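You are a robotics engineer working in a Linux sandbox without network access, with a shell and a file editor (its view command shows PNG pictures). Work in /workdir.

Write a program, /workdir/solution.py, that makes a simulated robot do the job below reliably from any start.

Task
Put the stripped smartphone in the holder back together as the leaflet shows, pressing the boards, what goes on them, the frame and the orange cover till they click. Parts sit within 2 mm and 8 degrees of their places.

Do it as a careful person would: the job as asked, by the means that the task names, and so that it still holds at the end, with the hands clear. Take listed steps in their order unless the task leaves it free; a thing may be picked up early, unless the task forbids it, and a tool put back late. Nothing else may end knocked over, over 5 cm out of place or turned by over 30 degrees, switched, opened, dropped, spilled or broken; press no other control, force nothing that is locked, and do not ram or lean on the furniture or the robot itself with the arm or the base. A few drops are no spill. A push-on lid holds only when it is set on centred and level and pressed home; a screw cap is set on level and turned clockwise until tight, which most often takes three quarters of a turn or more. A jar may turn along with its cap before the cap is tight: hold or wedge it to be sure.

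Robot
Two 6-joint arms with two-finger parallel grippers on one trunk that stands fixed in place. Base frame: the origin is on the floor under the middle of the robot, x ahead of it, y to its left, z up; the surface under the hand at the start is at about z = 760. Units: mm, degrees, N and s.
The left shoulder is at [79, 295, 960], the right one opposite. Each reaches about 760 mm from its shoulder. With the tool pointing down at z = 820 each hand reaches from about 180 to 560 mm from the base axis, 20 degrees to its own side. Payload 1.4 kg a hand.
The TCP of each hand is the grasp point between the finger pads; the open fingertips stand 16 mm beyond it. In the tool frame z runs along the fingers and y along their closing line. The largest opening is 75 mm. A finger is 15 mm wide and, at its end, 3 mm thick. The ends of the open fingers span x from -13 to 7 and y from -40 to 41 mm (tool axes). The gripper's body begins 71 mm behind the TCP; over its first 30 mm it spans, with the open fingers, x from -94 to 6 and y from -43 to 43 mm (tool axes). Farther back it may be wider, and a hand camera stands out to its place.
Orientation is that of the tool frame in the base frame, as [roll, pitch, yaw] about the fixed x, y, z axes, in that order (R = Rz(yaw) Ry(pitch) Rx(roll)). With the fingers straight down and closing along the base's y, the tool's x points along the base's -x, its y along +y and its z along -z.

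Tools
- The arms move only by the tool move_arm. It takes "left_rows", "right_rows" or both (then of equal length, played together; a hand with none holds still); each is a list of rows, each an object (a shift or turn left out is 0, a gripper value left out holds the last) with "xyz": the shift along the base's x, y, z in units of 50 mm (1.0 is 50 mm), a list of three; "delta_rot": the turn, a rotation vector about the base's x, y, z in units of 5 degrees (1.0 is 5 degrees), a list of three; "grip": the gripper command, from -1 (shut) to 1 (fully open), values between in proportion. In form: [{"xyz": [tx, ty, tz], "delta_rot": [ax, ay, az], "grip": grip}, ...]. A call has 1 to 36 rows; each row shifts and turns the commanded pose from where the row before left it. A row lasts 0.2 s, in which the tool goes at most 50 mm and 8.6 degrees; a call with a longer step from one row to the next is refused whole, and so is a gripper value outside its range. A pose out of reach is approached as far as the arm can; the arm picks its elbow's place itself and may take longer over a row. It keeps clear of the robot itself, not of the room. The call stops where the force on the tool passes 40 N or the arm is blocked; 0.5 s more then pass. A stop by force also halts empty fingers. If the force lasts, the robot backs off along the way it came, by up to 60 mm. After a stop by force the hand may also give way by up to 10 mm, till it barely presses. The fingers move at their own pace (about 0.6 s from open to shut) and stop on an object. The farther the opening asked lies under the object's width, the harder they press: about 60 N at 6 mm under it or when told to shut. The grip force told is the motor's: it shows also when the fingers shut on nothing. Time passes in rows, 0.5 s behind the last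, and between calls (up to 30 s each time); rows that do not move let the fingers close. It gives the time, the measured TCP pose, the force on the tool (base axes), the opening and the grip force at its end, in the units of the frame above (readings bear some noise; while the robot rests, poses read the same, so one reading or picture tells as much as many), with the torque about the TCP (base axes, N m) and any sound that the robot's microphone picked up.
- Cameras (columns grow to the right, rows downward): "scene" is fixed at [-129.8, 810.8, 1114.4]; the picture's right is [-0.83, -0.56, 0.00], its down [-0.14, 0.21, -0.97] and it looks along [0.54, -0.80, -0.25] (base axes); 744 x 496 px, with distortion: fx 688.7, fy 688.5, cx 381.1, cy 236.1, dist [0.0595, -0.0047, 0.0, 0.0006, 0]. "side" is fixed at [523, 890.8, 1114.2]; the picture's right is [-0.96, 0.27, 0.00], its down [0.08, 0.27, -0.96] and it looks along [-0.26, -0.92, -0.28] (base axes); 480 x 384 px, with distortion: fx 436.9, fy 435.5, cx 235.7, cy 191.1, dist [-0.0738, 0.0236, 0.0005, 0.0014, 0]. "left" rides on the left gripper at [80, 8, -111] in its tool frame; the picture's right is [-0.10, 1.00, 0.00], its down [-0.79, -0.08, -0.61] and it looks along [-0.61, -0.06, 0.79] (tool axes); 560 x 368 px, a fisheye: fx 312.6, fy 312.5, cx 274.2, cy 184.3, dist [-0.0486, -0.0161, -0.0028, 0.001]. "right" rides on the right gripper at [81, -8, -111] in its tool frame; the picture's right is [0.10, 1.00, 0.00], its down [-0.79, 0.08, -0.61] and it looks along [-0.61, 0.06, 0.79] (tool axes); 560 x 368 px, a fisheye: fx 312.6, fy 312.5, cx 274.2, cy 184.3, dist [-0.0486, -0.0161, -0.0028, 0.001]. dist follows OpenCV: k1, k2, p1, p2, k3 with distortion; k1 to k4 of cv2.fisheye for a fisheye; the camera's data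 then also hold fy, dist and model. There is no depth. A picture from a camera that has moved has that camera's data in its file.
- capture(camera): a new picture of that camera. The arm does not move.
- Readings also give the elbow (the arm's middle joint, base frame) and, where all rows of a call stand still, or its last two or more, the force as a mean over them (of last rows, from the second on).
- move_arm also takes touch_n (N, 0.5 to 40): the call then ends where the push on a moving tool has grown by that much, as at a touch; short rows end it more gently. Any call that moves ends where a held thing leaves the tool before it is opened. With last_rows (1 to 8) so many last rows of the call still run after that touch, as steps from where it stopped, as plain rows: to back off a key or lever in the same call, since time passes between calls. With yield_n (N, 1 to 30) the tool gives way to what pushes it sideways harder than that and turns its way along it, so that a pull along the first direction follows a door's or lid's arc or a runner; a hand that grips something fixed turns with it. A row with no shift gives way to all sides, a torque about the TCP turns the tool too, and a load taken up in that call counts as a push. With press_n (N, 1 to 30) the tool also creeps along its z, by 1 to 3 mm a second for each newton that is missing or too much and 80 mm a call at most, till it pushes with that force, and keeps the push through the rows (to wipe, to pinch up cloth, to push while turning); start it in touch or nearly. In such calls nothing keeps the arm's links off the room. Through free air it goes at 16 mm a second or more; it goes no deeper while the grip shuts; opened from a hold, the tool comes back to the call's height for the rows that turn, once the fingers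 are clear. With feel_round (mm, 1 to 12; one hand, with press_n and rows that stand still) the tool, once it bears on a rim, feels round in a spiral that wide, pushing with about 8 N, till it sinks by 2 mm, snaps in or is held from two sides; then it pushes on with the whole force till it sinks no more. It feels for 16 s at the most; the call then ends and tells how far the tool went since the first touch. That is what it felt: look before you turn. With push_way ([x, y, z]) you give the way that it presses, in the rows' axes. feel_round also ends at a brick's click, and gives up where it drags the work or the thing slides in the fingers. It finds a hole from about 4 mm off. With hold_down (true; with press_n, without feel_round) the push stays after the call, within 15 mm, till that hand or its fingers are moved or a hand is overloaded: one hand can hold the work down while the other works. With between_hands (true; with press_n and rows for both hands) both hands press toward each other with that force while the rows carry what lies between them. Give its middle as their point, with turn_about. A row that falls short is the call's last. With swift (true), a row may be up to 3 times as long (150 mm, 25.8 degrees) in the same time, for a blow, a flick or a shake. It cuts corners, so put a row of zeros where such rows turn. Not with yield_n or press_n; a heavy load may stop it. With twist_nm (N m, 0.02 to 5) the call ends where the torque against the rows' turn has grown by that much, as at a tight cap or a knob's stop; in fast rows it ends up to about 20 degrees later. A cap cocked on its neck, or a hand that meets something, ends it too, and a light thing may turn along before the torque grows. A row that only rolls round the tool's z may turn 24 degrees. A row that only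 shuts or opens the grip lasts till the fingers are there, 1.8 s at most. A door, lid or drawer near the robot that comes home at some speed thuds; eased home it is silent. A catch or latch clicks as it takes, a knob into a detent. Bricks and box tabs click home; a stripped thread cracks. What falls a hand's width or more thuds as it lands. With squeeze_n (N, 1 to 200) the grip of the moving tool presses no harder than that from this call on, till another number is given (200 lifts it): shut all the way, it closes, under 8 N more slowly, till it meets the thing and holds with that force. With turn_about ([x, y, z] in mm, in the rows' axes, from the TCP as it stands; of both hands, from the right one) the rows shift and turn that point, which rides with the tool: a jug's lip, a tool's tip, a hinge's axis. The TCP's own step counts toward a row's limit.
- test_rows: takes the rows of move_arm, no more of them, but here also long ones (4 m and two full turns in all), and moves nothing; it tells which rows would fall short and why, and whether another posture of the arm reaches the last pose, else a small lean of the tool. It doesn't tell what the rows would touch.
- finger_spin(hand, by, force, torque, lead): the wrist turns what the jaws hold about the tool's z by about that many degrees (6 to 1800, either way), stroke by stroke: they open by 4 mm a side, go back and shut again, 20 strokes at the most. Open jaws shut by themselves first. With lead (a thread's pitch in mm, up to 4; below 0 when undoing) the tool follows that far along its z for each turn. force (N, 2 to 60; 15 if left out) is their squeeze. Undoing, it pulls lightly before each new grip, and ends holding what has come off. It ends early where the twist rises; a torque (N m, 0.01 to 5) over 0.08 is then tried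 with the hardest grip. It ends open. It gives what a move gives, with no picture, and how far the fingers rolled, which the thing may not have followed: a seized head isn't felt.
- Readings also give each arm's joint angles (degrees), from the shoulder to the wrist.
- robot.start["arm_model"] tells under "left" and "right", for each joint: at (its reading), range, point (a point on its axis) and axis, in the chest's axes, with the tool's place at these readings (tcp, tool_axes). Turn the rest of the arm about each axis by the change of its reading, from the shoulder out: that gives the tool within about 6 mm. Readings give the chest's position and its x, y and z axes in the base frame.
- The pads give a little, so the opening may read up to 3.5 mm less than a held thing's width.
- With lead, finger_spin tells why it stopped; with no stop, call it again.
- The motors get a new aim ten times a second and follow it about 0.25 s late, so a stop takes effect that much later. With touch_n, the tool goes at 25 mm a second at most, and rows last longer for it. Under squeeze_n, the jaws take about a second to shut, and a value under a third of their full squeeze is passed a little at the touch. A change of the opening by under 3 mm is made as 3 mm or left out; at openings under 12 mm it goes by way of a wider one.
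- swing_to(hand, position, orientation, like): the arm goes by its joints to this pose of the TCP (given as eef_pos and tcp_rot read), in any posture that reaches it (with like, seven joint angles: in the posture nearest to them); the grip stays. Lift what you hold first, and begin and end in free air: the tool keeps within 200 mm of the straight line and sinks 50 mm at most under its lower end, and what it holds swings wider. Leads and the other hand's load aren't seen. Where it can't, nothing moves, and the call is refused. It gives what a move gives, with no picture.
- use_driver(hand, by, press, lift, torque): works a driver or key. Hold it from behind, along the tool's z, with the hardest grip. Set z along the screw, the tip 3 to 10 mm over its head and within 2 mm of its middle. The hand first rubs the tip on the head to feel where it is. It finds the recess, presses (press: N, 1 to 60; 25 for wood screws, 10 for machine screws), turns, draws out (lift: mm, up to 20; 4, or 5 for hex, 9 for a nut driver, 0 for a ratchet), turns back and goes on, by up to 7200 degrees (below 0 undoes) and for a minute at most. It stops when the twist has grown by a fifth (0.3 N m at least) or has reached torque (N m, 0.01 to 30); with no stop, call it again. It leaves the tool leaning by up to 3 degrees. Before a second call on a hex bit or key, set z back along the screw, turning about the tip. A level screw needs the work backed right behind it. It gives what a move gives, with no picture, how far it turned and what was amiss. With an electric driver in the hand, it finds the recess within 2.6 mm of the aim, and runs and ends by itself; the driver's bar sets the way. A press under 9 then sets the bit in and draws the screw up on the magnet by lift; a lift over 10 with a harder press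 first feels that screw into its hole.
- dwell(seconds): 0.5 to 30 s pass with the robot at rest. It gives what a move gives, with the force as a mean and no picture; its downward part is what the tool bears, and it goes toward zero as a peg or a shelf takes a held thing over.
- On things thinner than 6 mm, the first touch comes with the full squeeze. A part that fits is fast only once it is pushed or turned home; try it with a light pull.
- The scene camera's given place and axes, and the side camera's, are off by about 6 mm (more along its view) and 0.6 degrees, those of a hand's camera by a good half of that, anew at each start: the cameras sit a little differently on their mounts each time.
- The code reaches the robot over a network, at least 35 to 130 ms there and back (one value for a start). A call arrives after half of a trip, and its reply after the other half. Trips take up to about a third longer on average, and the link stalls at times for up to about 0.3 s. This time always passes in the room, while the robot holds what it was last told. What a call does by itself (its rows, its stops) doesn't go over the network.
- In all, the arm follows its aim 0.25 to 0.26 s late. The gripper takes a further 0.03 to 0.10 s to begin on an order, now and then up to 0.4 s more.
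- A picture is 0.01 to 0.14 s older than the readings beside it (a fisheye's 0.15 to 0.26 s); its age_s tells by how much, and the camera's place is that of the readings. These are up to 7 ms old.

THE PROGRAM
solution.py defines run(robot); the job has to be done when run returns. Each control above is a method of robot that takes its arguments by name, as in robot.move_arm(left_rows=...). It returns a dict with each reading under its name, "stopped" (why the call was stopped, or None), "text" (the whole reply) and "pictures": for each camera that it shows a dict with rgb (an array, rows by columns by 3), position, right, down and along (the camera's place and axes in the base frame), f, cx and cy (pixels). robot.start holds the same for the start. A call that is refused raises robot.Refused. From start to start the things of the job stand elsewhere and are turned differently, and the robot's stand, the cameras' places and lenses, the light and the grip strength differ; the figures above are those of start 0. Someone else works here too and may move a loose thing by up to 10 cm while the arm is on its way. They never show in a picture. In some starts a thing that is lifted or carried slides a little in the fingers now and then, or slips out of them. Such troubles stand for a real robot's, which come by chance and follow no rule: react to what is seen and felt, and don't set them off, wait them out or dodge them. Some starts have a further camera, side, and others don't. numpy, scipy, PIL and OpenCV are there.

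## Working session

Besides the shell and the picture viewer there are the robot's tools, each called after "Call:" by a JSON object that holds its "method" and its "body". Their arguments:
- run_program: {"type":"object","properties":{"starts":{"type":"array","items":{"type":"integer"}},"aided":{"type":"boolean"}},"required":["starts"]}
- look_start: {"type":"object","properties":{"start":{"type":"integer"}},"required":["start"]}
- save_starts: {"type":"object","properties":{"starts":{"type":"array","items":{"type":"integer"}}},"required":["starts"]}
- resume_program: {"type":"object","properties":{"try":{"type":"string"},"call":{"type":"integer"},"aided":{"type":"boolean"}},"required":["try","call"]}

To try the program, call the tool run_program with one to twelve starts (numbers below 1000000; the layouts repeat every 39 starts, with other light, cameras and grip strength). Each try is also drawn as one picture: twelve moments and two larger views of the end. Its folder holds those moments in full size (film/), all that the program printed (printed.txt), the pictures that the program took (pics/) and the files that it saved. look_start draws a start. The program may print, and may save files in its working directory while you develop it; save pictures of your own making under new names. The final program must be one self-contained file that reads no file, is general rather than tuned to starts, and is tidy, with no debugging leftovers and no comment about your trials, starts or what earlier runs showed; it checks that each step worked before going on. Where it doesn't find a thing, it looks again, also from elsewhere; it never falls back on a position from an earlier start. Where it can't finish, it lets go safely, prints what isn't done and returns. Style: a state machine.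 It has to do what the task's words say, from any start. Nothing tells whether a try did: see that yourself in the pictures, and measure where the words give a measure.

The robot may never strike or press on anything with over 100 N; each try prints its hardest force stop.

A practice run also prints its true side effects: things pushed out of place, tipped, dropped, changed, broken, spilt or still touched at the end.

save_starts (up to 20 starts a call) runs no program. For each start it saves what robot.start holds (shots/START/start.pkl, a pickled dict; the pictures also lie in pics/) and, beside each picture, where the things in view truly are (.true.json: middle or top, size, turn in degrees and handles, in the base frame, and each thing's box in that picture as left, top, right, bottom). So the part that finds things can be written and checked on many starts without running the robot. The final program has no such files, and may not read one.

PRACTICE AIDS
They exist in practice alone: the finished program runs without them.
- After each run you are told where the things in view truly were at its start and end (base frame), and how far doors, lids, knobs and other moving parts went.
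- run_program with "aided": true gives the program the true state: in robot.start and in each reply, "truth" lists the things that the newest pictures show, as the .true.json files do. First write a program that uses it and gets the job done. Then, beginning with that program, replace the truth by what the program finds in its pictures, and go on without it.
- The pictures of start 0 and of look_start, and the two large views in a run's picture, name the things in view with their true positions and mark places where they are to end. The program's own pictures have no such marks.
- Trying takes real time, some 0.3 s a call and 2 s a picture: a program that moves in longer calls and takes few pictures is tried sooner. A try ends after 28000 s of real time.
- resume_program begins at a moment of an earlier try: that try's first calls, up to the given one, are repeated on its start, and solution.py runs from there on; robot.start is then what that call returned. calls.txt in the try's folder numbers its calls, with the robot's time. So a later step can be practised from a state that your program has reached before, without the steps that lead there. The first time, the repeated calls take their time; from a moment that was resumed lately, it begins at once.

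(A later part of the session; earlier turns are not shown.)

View /tmp/a.png

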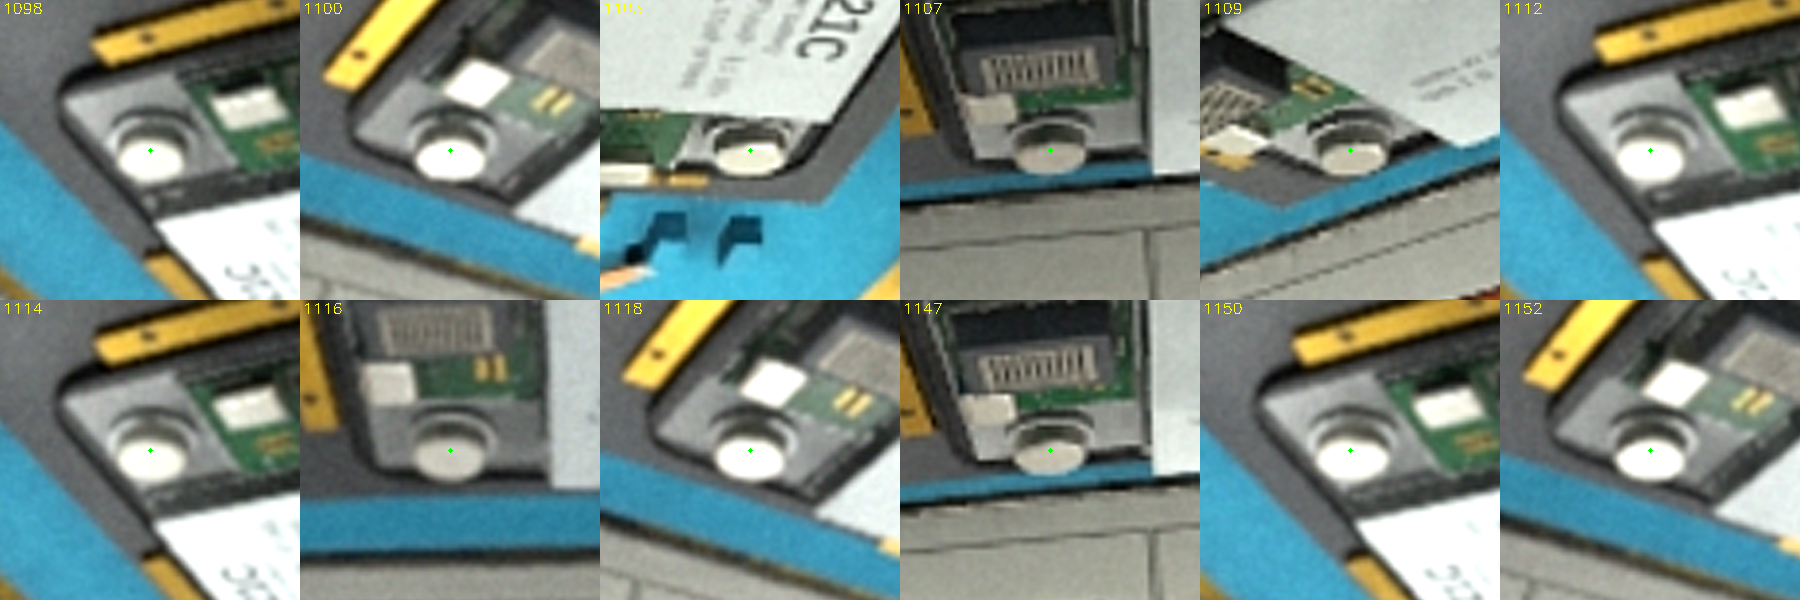

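```bash
cd /workdir/dev; wc -l src/*; cat src/70_job*
```

```text
   106 src/10_geometry.py
   111 src/20_shapes.py
   236 src/25_parts.py
   299 src/30_view.py
   361 src/35_find.py
   450 src/40_arm.py
   118 src/50_grasp.py
   298 src/60_plan.py
   660 src/70_job.py
  2639 total


# ---------------------------------------------------------------- the job

class State(enum.Enum):
    CALIBRATE, SURVEY, NEXT, EXAMINE, PLAN, PICK, LAY_DOWN, INSERT, CHECK, RUB, PRESS, REVIEW, AUDIT, RECOVER, \
        FINISH, DONE = range(16)


NUDGES = np.array([(0, 0, 0), (2, 0, 0), (-2, 0, 0), (0, 2, 0), (0, -2, 0), (2, 2, 0), (2, -2, 0), (-2, 2, 0), (-2, -2, 0)], float)
DRAG_LOAD = 4.0
PAD_GIVE = 1.1
MOST_SETBACKS = 12
ROUGHLY = (24, 5)       # near enough for a picture
SURVEY_STOPS = (((-90, 0, 0, 0), (-70, 110, 0, -10), (-70, 250, 15, -10), (-150, 260, 0, -15), (-150, 100, -20, -15),
                 (-40, 30, -30, 20)),
                ((-150, 20, 20, -10), (-20, 80, -45, 0), (10, 190, -20, 5), (-20, 310, 20, 0), (-130, 330, 30, -10),
                 (-160, 180, 0, -20)))      # the left hand's x, y, bearing and lean


class Job:
    """The state machine: each state is a method that returns the next one."""

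    def __init__(self, robot):
        self.robot, self.bench = robot, Bench()
        self.sounds = Counter()
        self.arms = [Arm(robot, name, self.sounds) for name in ("left", "right")]
        self.planners, self.setbacks, self.layings = {}, Counter(), Counter()
        self.part = self.hold = None
        self.held = None        # the part's pose in the hand
        self.crosswise = False      # whether it felt as if it lay a quarter turn from how it looks
        self.doubtful = set()       # the parts whose lie has to be seen from near by
        self.on_phone = set()       # the parts that last left the fingers over the phone
        self.touches = []       # what the fingertips have done to the part since it was set down
        self.snaps = {}     # how many clicks had been heard when each part was picked
        self.springs = 0        # how often it has clicked and sprung out again under the fingertips
        self.audited = True     # whether the parts that don't click have been looked at since the last one went in
        self.suspects = None        # the parts still to be pressed again, after one was heard to come out
        self.unexplained = 0        # clicks that stayed missing even so
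        self.examined = None, 0.0       # the part last seen from near by, and how surely
        self.lost_at = None     # where to look first for a part whose place is unknown
        self.shunned = []       # parts with places where they only seemed to be
        self.surveys = 0
        self.views = []

    def run(self):
        state = State.CALIBRATE
        while state is not State.DONE:
            log(f"== {state.name} {self.part and self.part.name} t {self.robot.t} cpu {time.process_time():.0f}")  # dev
            try:
                state = getattr(self, state.name.lower())()
            except Exception as trouble:        # whatever it is, the hand is freed and the part taken up anew
                if not isinstance(trouble, Trouble): log("CRASH", __import__("traceback").format_exc()); print("CRASH", repr(trouble))  # dev
                log("TROUBLE", trouble, self.arm.reply["stopped"])  # dev
                state = self.setback(State.RECOVER) if state is not State.FINISH else State.DONE
        left = [part.name for part in self.bench.parts if part not in self.bench.seated]
        left += ["a part that came unclicked"] * (self.unexplained > 0)
        print("Not done: " + ", ".join(left) if left else "The phone is assembled.")

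    def setback(self, then):
        self.setbacks[self.part] += 1
        return then if self.setbacks[self.part] <= MOST_SETBACKS else State.FINISH

    @property
    def planner(self):
        if self.part not in self.planners:
            self.planners[self.part] = Planner(self.bench, self.arms, self.part)
        return self.planners[self.part]

    @property
    def due(self):
        return next((part for part in self.bench.parts if part not in self.bench.seated), None)

    @property
    def spare_clicks(self):
        """How many more parts are fast, by the sounds, than are taken for seated."""
        return self.sounds["snap"] - self.sounds["pop"] + self.unexplained - sum(part.clicks for part in self.bench.seated)

    @property
    def may_be_fast(self):
        """Whether the part has clicked since it was picked; it mustn't be pulled at then."""
        return self.part.clicks and self.sounds["snap"] > self.snaps.get(self.part, math.inf)

    # -- looking

    def use(self, arm):
        if arm is not self.arm:
            self.arm.park()
        self.arm = arm
        return arm

    def look(self):
        cargo = [apply(self.held, self.part.corners)] if self.arm.gripped else []
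        view = self.arm.locate(self.arm.capture(), BENCH_EDGES, cargo)
        keep(view, self)  # dev
        return view

    def look_round(self, point, views, count):
        """Adds pictures of a point from other sides till there are so many."""
        def cost(option):
            effort, arm, _, sight = option
            nearest = max((sight @ unit(view.eye - point) for view in views), default=0)
            return effort + 3 * (arm is not self.arm) + 0.12 * max(0, 50 - math.acos(min(nearest, 1)) / DEG)

        while len(views) < count:
            options = viewpoints(self.arms, point)
            if not options:
                raise Trouble("there is nowhere to look from")
            _, arm, q, _ = min(options, key=cost)
            self.use(arm).travel(q, FULL_OPENING, ROUGHLY)
            views = views + [self.look()]
            views[-1].target = point
        return views

    def sight(self, part, views):
        """How a part lies at or near its seat (None if it doesn't show there), and the views that tell."""
        goal = self.bench.seat(part)
        for count, least, reach in ((2, 0.25, 9), (4, 0.08, 9), (4, -0.05, 21), (4, 0.1, 63))[:2 + 2 * (self.setbacks[part] > 1)]:
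            views = self.look_round(apply(goal, part.middle), views, count)
            placed, score = find_on_phone(views, part, goal, reach)
            log(f"  sight {part.name} score {score:.2f}", tw(inverse(goal) @ placed))  # dev
            for view in views: view.part = placed  # dev
            if score > least + 0.02 * min(apart(goal, placed)[0], 16):
                return placed, views
        return None, views

    def others(self, parts):
        """The outlines of the holder and of all but these parts."""
        stands = [apply(placed, part.stand_corners) for part, placed in self.bench.stands.items() if part not in parts]
        return [HOLDER_CORNERS, KNOB_CORNERS, *stands, *(silhouette(part, placed) for part, placed in self.bench.poses.items()
                                                         if part not in parts)]

    def spot(self, views, expected, reach):
        """The part's pose, if it lies as expected and within reach of there."""
        part, middle = self.part, apply(expected, self.part.middle)
        if over_holder(middle):
            nudges = [(x, y, 0) for x, y in itertools.product((-2, 0, 2), repeat=2)]
            fit = best_fit(views, part, expected, certainty((2, 2, 0.4), (2, 2, 5)), nudges)
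            log("  spot on holder", fit.share, fit.resemblance, tw(inverse(expected) @ fit.pose))  # dev
            return fit.pose if fit.share > 0.3 else None
        sights, swing = best_sights(sights_of(views, self.others([part])), part, middle), min(6, 80 / part.radius)
        find = sights and search(sights, part, middle, reach, swing * np.arange(-4, 5, 2), swing, expected,
                                 apply(expected, part.corners)[:, 2].min())
        log("  spot", find and find.score, find and tw(inverse(expected) @ find.pose))  # dev
        if not find or find.score < 0.1:
            return None
        if part.small and quarter_turns(expected) != 1:
            flipped = find.pose @ shift(*part.middle) @ turn("x", 180) @ shift(*-part.middle)
            evidence = [compare(*sights[0], part, placed, np.zeros((1, 2)))[0][0] for placed in (find.pose, flipped)]
            if evidence[1] > evidence[0] + 0.1:
                log("  flipped?", evidence)  # dev
                return None
        return fit_lying(views, part, find.pose)

    def fit_held(self, views, slide, rise):
        """Refines the part's pose in the fingers, where it may have slid and risen by about so much."""
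        closing, up = self.held[1, :3], (self.arm.hand @ self.held)[2, :3]
        along = unit(np.cross(closing, up))
        axes = np.array([along, closing, np.cross(along, closing)])
        to_axes = np.kron(np.eye(2), axes)
        information = to_axes.T @ certainty((slide, 0.3, rise), (0.6, 1.5, 0.8)) @ to_axes
        nudges = np.outer((0, 1.3, -1.3, 2.6, -2.6), axes[2]) if rise > 0.5 else np.zeros((1, 3))
        fit = best_fit([self.arm.inside(view) for view in views], self.part, self.held, information, nudges)
        log(f"  held share {fit.share:.2f} like {fit.resemblance:.2f}", tw(inverse(self.held) @ fit.pose))  # dev
        self.held = fit.pose
        views[-1].part = views[-1].hand @ self.held  # dev
        return fit

    def settle_held(self, view, point, low, high):
        """Moves the held part along the line of sight, on which a picture says least, till a point of it is between two heights."""
        there = apply(view.hand @ self.held, point)
        sight = unit(there - view.eye)
        change = np.clip(there[2], low, high) - there[2]
        self.held = inverse(view.hand) @ shift(*(sight * np.clip(change / sight[2], -3, 3))) @ view.hand @ self.held
        if change: log("  settled", change)  # dev

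    def tour(self, arm, stops):
        """Pictures over an arm's side of the bench, with the fingers at several openings."""
        views = []
        for x, y, bearing, lean in stops:
            postures = (arm.reach(hand_pose((x, y * arm.side, 100), bearing * arm.side, lean + more)) for more in (0, 10, 20, 30))
            q = next((q for q in postures if q is not None), None)
            if q is not None:
                self.use(arm).travel(q, (70, 20, 45)[len(views) % 3], ROUGHLY)
                views.append(arm.capture())
        return views

    # -- states: finding things

    def calibrate(self):
        """Finds the mat, and learns how each hand and its camera truly stand."""
        pictures = self.robot.start["pictures"]
        if self.setbacks[None]:
            pictures = {name: self.robot.capture(camera=name)["pictures"][name] for name in pictures}
        mat = find_mat([View(picture) for picture in pictures.values()])
        if mat is None:
            for arm in self.arms:
                arm.play(arm.ramp([arm.aim + (arm.rest - arm.aim) / 3]))
            return self.setback(State.CALIBRATE)
        for arm in self.arms[::-1]:
            arm.base = inverse(mat)
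            arm.park()
        for arm in self.arms:
            views = self.tour(arm, SURVEY_STOPS[0])
            arm.find_mount(views)
            self.views += [arm.locate(view, BENCH_EDGES) for view in views]
        for view in self.views: keep(view, self)  # dev
        return State.SURVEY

    def survey(self):
        """Looks for all loose parts over the whole bench."""
        bench = self.bench
        if self.surveys:
            self.views = [arm.locate(view, BENCH_EDGES) for arm in sorted(self.arms, key=lambda arm: arm is not self.arm)
                          for view in self.tour(arm, SURVEY_STOPS[self.surveys % 2])]
            for view in self.views: keep(view, self)  # dev
        self.surveys += 1
        loose = [part for part in bench.parts if part not in bench.seated]
        found = take_stock(self.views, loose, self.others(loose), self.shunned, SURVEY_ROUNDS)
        for part, find in found.items():
            log(f"  found {part.name} {find.score:.2f} {find.level}", tw(find.pose))  # dev
            sure = find.score >= 0.45 and lies_plainly(part, find.pose)
            if sure or part in self.doubtful or part not in bench.poses:
                bench.note(part, find.pose)
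                (self.doubtful.discard if sure else self.doubtful.add)(part)
        return State.CHECK if self.part in self.on_phone else State.NEXT

    def next(self):
        if self.spare_clicks < 0:
            return State.REVIEW
        self.part, self.suspects = self.due, None
        if self.part is None:
            return State.FINISH
        if self.part.clicks and not self.audited:
            return State.AUDIT
        return State.PLAN if self.part in self.bench.poses else self.setback(State.SURVEY)

    def audit(self):
        """Makes sure that work beside them has left the small parts that don't click in their pockets."""
        bench, views, self.audited = self.bench, [], True
        for part in [part for part in bench.seated if part.small and not part.clicks]:
            views = [view for view in views if np.linalg.norm(view.target - part.seat[:3, 3]) < 45]
            placed, views = self.sight(part, views)
            if placed is None or not sits_well(part, to_twist(inverse(bench.seat(part)) @ placed)):
                self.part, self.touches, self.hold = part, [], None
                bench.seated.remove(part)
                self.planners.pop(part, None)
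                return self.setback(State.CHECK)
        return State.NEXT

    def review(self):
        """Takes up again, nearest first, the parts that may have been heard to come out."""
        bench = self.bench
        if self.suspects is None:
            fast = [part for part in bench.seated if part.clicks]
            here = apply(self.arm.hand, TIP)
            self.suspects = fast[-1:] if fast[-1].shell else \
                sorted(fast, key=lambda part: np.linalg.norm((bench.seat(part)[:3, 3] - here)[:2]) + part.radius)
        if not self.suspects:
            self.unexplained += 1
            return State.NEXT
        self.part, self.touches, self.springs = self.suspects.pop(0), [], 0
        bench.seated.remove(self.part)
        return State.CHECK

    def examine(self):
        """Looks at the part from near by, or for it round where it was last."""
        part, bench = self.part, self.bench
        point = self.lost_at = apply(bench.poses.pop(part), part.middle) if part in bench.poses else self.lost_at
        if not viewpoints(self.arms, point):
            return self.shun(point)
        views = self.look_round(point, [], 3)
        rivals = [other for other in bench.parts if other.small and part.small and other is not part
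                  and (other in self.doubtful or other not in bench.poses)]
        hidden, least = self.others([part, *rivals]), max(-0.05 - 0.05 * self.setbacks[part], -0.45) + 0.4 * (not part.tumbles)
        found = take_stock(views, [part, *rivals], hidden, [], [(least, True, 0.04)], point[:2])
< truncated lines 289-395 >
...rly right."""
        view = self.look()
        fit = best_fit([view], self.part, placed, lying(placed, 0.03, 0.05 if lies_flat(placed) else 2), 0.6 * NUDGES[:5])
        log(f"  near share {fit.share:.2f} like {fit.resemblance:.2f}", tw(inverse(placed) @ fit.pose))  # dev
        view.part = fit.pose  # dev
        return fit.pose if fit.share > 0.2 else placed

    def shut_on(self, placed):
        """Shuts the fingers on the part and sees how it sits in them; tells whether they hold it."""
        arm, grasp = self.arm, self.hold.grasp
        self.held = inverse(grasp.hand)
        self.held[[0, 2], 3] = (inverse(arm.hand) @ placed)[[0, 2], 3]
        arm.clicked, self.snaps[self.part] = False, self.sounds["snap"]
        arm.grip(0, grasp.grip.squeeze)
        felt = arm.opening + PAD_GIVE
        self.crosswise = self.part.near_square and abs(felt - 2 * self.part.half[1 - grasp.grip.axis]) < 0.4
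        if arm.reply["stopped"] or arm.squeeze < 12 or not -grasp.grip.give < felt - grasp.grip.width < 1 or self.crosswise:
            log("  missed", arm.opening - grasp.grip.width, arm.squeeze, arm.reply["stopped"])  # dev
            arm.grip(self.hold.opening, 10)
            return False
        arm.gripped = arm.opening
        self.fit_held([self.look()], 0.15, 1.5)
        return True

    def let_go(self, spare):
        """Eases off, opens by a little and rises; gives the part's pose as it was let go."""
        arm, width = self.arm, self.hold.grasp.grip.width
        arm.gripped = None
        if arm.clicked:     # a firm grip would lever it out again
            arm.play([arm.aim], 0, squeeze_n=2)
        arm.ease()
        placed, before = arm.hand @ self.held, arm.hand
        for _ in range(3):      # a smaller change of the opening would go by way of a wider one
            arm.grip(min(max(width + spare, arm.opening + 3.5), FULL_OPENING), 10)
            log("  opened", arm.opening - width, arm.squeeze, arm.hand[:3, 3] - before[:3, 3], dict(self.sounds))  # dev
            if arm.squeeze < 6 and arm.opening > width + 1:
                break
        arm.lift(18)
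        self.touches, self.springs = [], 0
        return placed

    def lay_down(self):
        part, hold, arm = self.part, self.hold, self.arm
        if hold.laid is None:
            self.hold = hold = self.planner.lay_down([replace(hold, cost=0.0)])
            if hold is None:
                raise Trouble("there is no room to lay the part down")
        hand = hold.laid @ hold.grasp.hand
        arm.travel(arm.joints_for(shift(z=HOVER) @ hand))
        self.look()
        arm.servo(shift(z=6) @ hand, (3, 3, 2), 2)
        arm.land(apply(arm.hand @ self.held, part.corners)[:, 2].min(), 1.0)
        middle = apply(self.let_go(self.planner.widest(hold.grasp, hold.laid)), part.middle)
        self.bench.poses[part] = resting(part, hold.settled, middle, 0.0)
        if hold.grasp.laying and abs(hold.grasp.lean) > 42 or not lies_flat(hold.settled) or not hold.grasp.grip.length:
            self.doubtful.add(part)
        self.layings[part] += 1
        return self.setback(State.NEXT) if self.layings[part] > 3 else State.NEXT

    def land_corner(self, corner, wanted, accept):
        """Sets a point of the held part down over its seat; gives by how much it is off, if that is accepted."""
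        part, arm, goal = self.part, self.arm, self.bench.seat(self.part)
        outward = (goal @ inverse(self.held))[:2, 2]
        bias = -3.5 * max(0.0, np.linalg.norm(outward) - 0.35) * unit(outward)      # a leaning hand lands farther out
        arm.servo(shift(z=part.rim + 4.5) @ goal @ wanted @ inverse(self.held), (1.5, 1.5, 2), 1.2, apply(self.held, corner))
        self.views = self.views[-1:] + [self.look()]
        self.fit_held(self.views, 0.6, 0.6)
        for _ in range(3):
            point = apply(self.held, corner)
            arm.servo(goal @ shift(*bias, part.rim + 1.6) @ wanted @ inverse(self.held), (0.7, 0.7, 1.1),
                      np.clip(30 / part.radius, 0.35, 1), point)
            hover = apply(inverse(goal) @ arm.hand, point) - apply(wanted, corner)  # dev
            arm.land(apply(inverse(goal) @ arm.hand, point)[2], part.rim + 0.5, point)
            view = self.look()
            self.settle_held(view, corner, goal[2, 3] - 0.3, math.inf)
            placed = inverse(goal) @ view.hand @ self.held
            miss = apply(placed, corner) - apply(wanted, corner)
            view.part = goal @ placed  # dev
            log("  landed", arm.count, hover, "->", miss, f"yaw {heading(placed):.1f}")  # dev
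            if accept(miss[:2], heading(placed)):
                return miss[:2]
            bias -= 0.5 * np.clip(miss[:2], -2, 2)
            arm.lift(part.rim + 2.5 - miss[2])
        return None

    def drag(self, point, way, room, first):
        """Draws a point of the hand along x and y in turn, this far to a wall each; tells whether the walls held it."""
        arm, axes = self.arm, self.bench.seat(self.part)[:3, :3]
        start, pull = apply(arm.hand, point), np.array([0, 0, -DRAG_LOAD])
        arm.bear([axes @ pull], point)
        for axis in (first, 1 - first):
            trace = []  # dev
            enough = math.inf if not self.part.shell else 2.5 if self.part.guide is Guide.LID and axis == 0 else 4.1
            for force in np.arange(1.8, min(7.5, enough + 1.8), 0.8):       # more would tip the phone out of its jaws
                pull[axis] = way[axis] * force
                arm.bear([axes @ pull], point)
                beyond = way * (axes.T @ (apply(arm.hand, point) - start))[:2] - room
                trace.append(beyond[axis])  # dev
                if beyond.max() > 5.5 or beyond.min() < -room.max() - 4:
                    log("  slid", axis, np.array(trace), beyond)  # dev
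                    return False
                if beyond[axis] > (0.5 * force + 0.3 if force < enough else -0.2):
                    break
            log("  dragged", axis, np.array(trace))  # dev
            pull[axis] = way[axis] * 2.0
        arm.bear([axes @ pull], point)
        return True

    def seek(self, way, first):
        """One try at getting the held part into its seat; tells whether it seems to be in."""
        part, arm, goal = self.part, self.arm, self.bench.seat(self.part)
        inward, short = way * part.guide.value, np.abs(part.shortfall)
        wanted = entry(part, way, self.hold.raised)
        if part.guide is Guide.NOTHING:
            return self.land_corner(np.zeros(3), wanted, lambda miss, yaw: np.abs(miss).max() < 1.3
                                    and abs(yaw) * DEG * part.radius < 0.7) is not None
        corner = np.array([*way * part.half, 0])
        miss = self.land_corner(corner, wanted, lambda miss, _: np.all((inward * miss < short - 0.6) & (inward * miss > -2.6)))
        point = apply(self.held, corner)
        if miss is None or not self.drag(point, inward, short - inward * miss, first):
            return False
        view = self.look()
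        view.part = view.hand @ self.held  # dev
        off, doubt = (apply(inverse(goal) @ view.hand, point) - corner) * [*inward, 1], blur(view, goal[:3, 3])
        log("  cornered", way, off, f"yaw {heading(inverse(goal) @ view.hand @ self.held):.1f}")  # dev
        if np.any(off[:2] < -1.5 * doubt) or np.any(off[:2] > 2.2 * doubt):
            return False
        if self.hold.raised:        # the far side will drop in as it is let go
            return True
        level = pose(goal[:3, :3], apply(arm.hand, point) - goal[:3, :3] @ corner - 0.5 * UP) @ inverse(self.held)
        stops = arm.line(level, point)
        pull = 1.5 if part.guide is Guide.LID else 2.5 + 1.2 * (off[:2] < -0.8)     # a lid would draw the phone along
        push = goal[:3, :3] @ [*pull * inward, -6]
        arm.bear([push] * len(stops), point, stops)
        arm.bear([push / 2 - 3 * UP, -6 * UP], self.held[:3, 3])
        view = self.look()
        view.part = view.hand @ self.held  # dev
        place = (inverse(goal) @ view.hand @ self.held)[:3, 3]
        log("  level", tw(inverse(goal) @ view.hand @ self.held))  # dev
        riding = place[2] - off[2] > (2.5 if part.clicks else 0.95)
        return arm.clicked or not riding and np.all(np.abs(place[:2]) < 2.0 * doubt)

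    def push_home(self, point):
        """Presses ever harder till it clicks."""
        for forces in ((10, 14, 18, 21, 24), (24, 27, 30, 32)):
            if not self.arm.clicked:
                with contextlib.suppress(Blocked):
                    self.arm.bear([-force * UP for force in forces], point)
                log("  pressed", self.arm.force, self.arm.clicked, apply(self.arm.hand, point) - self.bench.seat(self.part)[:3, 3])  # dev

    def insert(self):
        part, hold, arm, goal = self.part, self.hold, self.arm, self.bench.seat(self.part)
        arm.travel(arm.joints_for(shift(z=part.rim + 10) @ goal @ turn("y", -hold.raised) @ hold.grasp.hand))
        self.views = [self.look()]
        log("  q", arm.q / DEG)  # dev
        for attempt in range(5):
            first = 0 if part.shell else attempt % 2
            if self.seek(hold.ways[attempt % len(hold.ways)], first) or self.may_be_fast:
                firm = part.clicks and not part.thin and not hold.raised and math.hypot(*hold.grasp.grip.middle) < 11
                if firm:
                    self.push_home(self.held[:3, 3])
                if self.may_be_fast or not firm or attempt:
                    return self.release()
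            arm.lift(part.rim + 5)
        self.planner.blame(hold)
        return self.setback(State.LAY_DOWN)

    def release(self):
        """Lets go of the part over its seat."""
        self.bench.poses[self.part] = self.bench.seat(self.part)
        self.on_phone.add(self.part)
        self.let_go(self.planner.widest(self.hold.grasp, self.bench.seat(self.part)))
        return State.CHECK

    def check(self):
        """Sees how the part lies after it was let go over its seat, and what is still to be done to it."""
        part, arm, goal = self.part, self.arm, self.bench.seat(self.part)
        if self.may_be_fast and self.spare_clicks > 0:
            return self.seated()
        arm.grip(min(2 * part.radius + 40, FULL_OPENING), 45)
        placed, _ = self.sight(part, [self.look()])
        off = np.zeros(6) if placed is None else to_twist(inverse(goal) @ placed)
        aside, pressed = np.abs(off[:2]).max(), self.touches[-1:] == [State.PRESS]
        if self.may_be_fast and (not part.small if placed is None else aside < 1.8):
            return self.seated() if pressed and self.springs != 1 else State.PRESS
        if placed is None:
            return self.setback(State.EXAMINE)
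        self.bench.poses[part] = placed
        self.doubtful.discard(part)
        if not part.clicks and sits_well(part, off):
            return self.seated()
        swing = abs(off[5]) * (part.symmetry <= 4)
        if swing < min(10, 120 / part.radius + 2 * part.flimsy) * DEG and len(self.touches) < 4 + 2 * part.flimsy:
            ends, rubs = aside + swing * part.radius * part.long * (not part.shell), self.touches.count(State.RUB)
            if part.clicks and not pressed and ends < (1.3 if part.guide is Guide.POCKET else 2.0 + 0.8 * rubs):
                return State.PRESS
            if part.flimsy and aside < 9 or part.guide is Guide.POCKET and aside < min(3.5, 0.65 * min(part.half)) and rubs < 2:
                return State.RUB
        if self.hold:
            self.planner.blame(self.hold)
        return self.setback(State.PLAN)

    def seated(self):
        self.bench.poses[self.part] = self.bench.seat(self.part)
        self.bench.seated.append(self.part)
        self.audited &= self.part.clicks
        return State.NEXT

    def touch(self, state):
        """Sets the fingertips lightly on the part as it lies over its seat; gives the point of the hand that bears."""
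        part, placed = self.part, self.bench.seat(self.part)
        self.touches.append(state)
        placed[:2, 3] = self.bench.poses[part][:2, 3]
        arm, hand, point = self.planner.press_pose(placed)
        self.use(arm).travel(arm.joints_for(shift(z=8) @ hand), part.press_opening)
        self.look()
        arm.servo(shift(z=4) @ hand, (1, 1, 1.2), 1, point)
        arm.clicked = False
        arm.land(apply(arm.hand, point)[2] - apply(hand, point)[2], 2.7, point)
        return point

    def rub(self):
        """Draws a part that rides on its seat's rim into the seat with the fingertips."""
        off = to_twist(inverse(self.bench.seat(self.part)) @ self.bench.poses[self.part])
        lean = off[:2] + 0.5 * self.part.half * [-off[4], off[3]]       # it rides up on the side to which it is off
        way, point = -lean / np.abs(lean).max(), self.touch(State.RUB)
        start = apply(self.arm.hand, point)
        far = 3.5 if self.part.guide is Guide.POCKET else np.linalg.norm(off[:2])
        for force in (1.5, 2.3, 3.1, 3.9, 4.7):
            self.arm.bear([[*force * way, -DRAG_LOAD]], point)
            log("  rubbed", way, apply(self.arm.hand, point) - start)  # dev
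            if np.linalg.norm((apply(self.arm.hand, point) - start)[:2]) > far:
                break
        self.arm.lift(18)
        return State.CHECK

    def press(self):
        """Presses the part home with the fingertips."""
        before = self.sounds["snap"]
        self.push_home(self.touch(State.PRESS))
        self.arm.lift(18)
        self.springs = self.springs + 1 if self.sounds["snap"] > before and not self.arm.clicked else 0
        if self.springs > 1:        # so it is loose, and may be picked again
            self.snaps[self.part] = self.sounds["snap"]
        return State.CHECK

    def recover(self):
        """Gets the hand free after something went wrong."""
        part, arm = self.part, self.arm
        if arm.gripped and self.may_be_fast:
            return self.release()
        if self.lost_at is None and not arm.gripped:
            self.lost_at = apply(arm.hand, TIP) * [1, 1, 0]
            if part and part not in self.bench.poses and over_holder(self.lost_at):
                self.bench.poses[part], self.touches = self.bench.seat(part), []
                self.on_phone.add(part)
        if apply(arm.hand, TIP)[2] < 45:
            arm.lift(15)
        if arm.gripped:
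            self.planner.blame(self.hold)
            self.hold = replace(self.hold, laid=None)
            return State.LAY_DOWN
        if part in self.bench.poses and over_holder(self.bench.poses[part][:3, 3]):
            return State.CHECK
        return State.EXAMINE if part else State.CALIBRATE

    def finish(self):
        """Lets go of whatever is held, low over the bench, and clears the hands away."""
        arm = self.arm
        if arm.gripped:
            self.lay_down()
        arm.park()
        return State.DONE


def run(robot):
    Job(robot).run()
```

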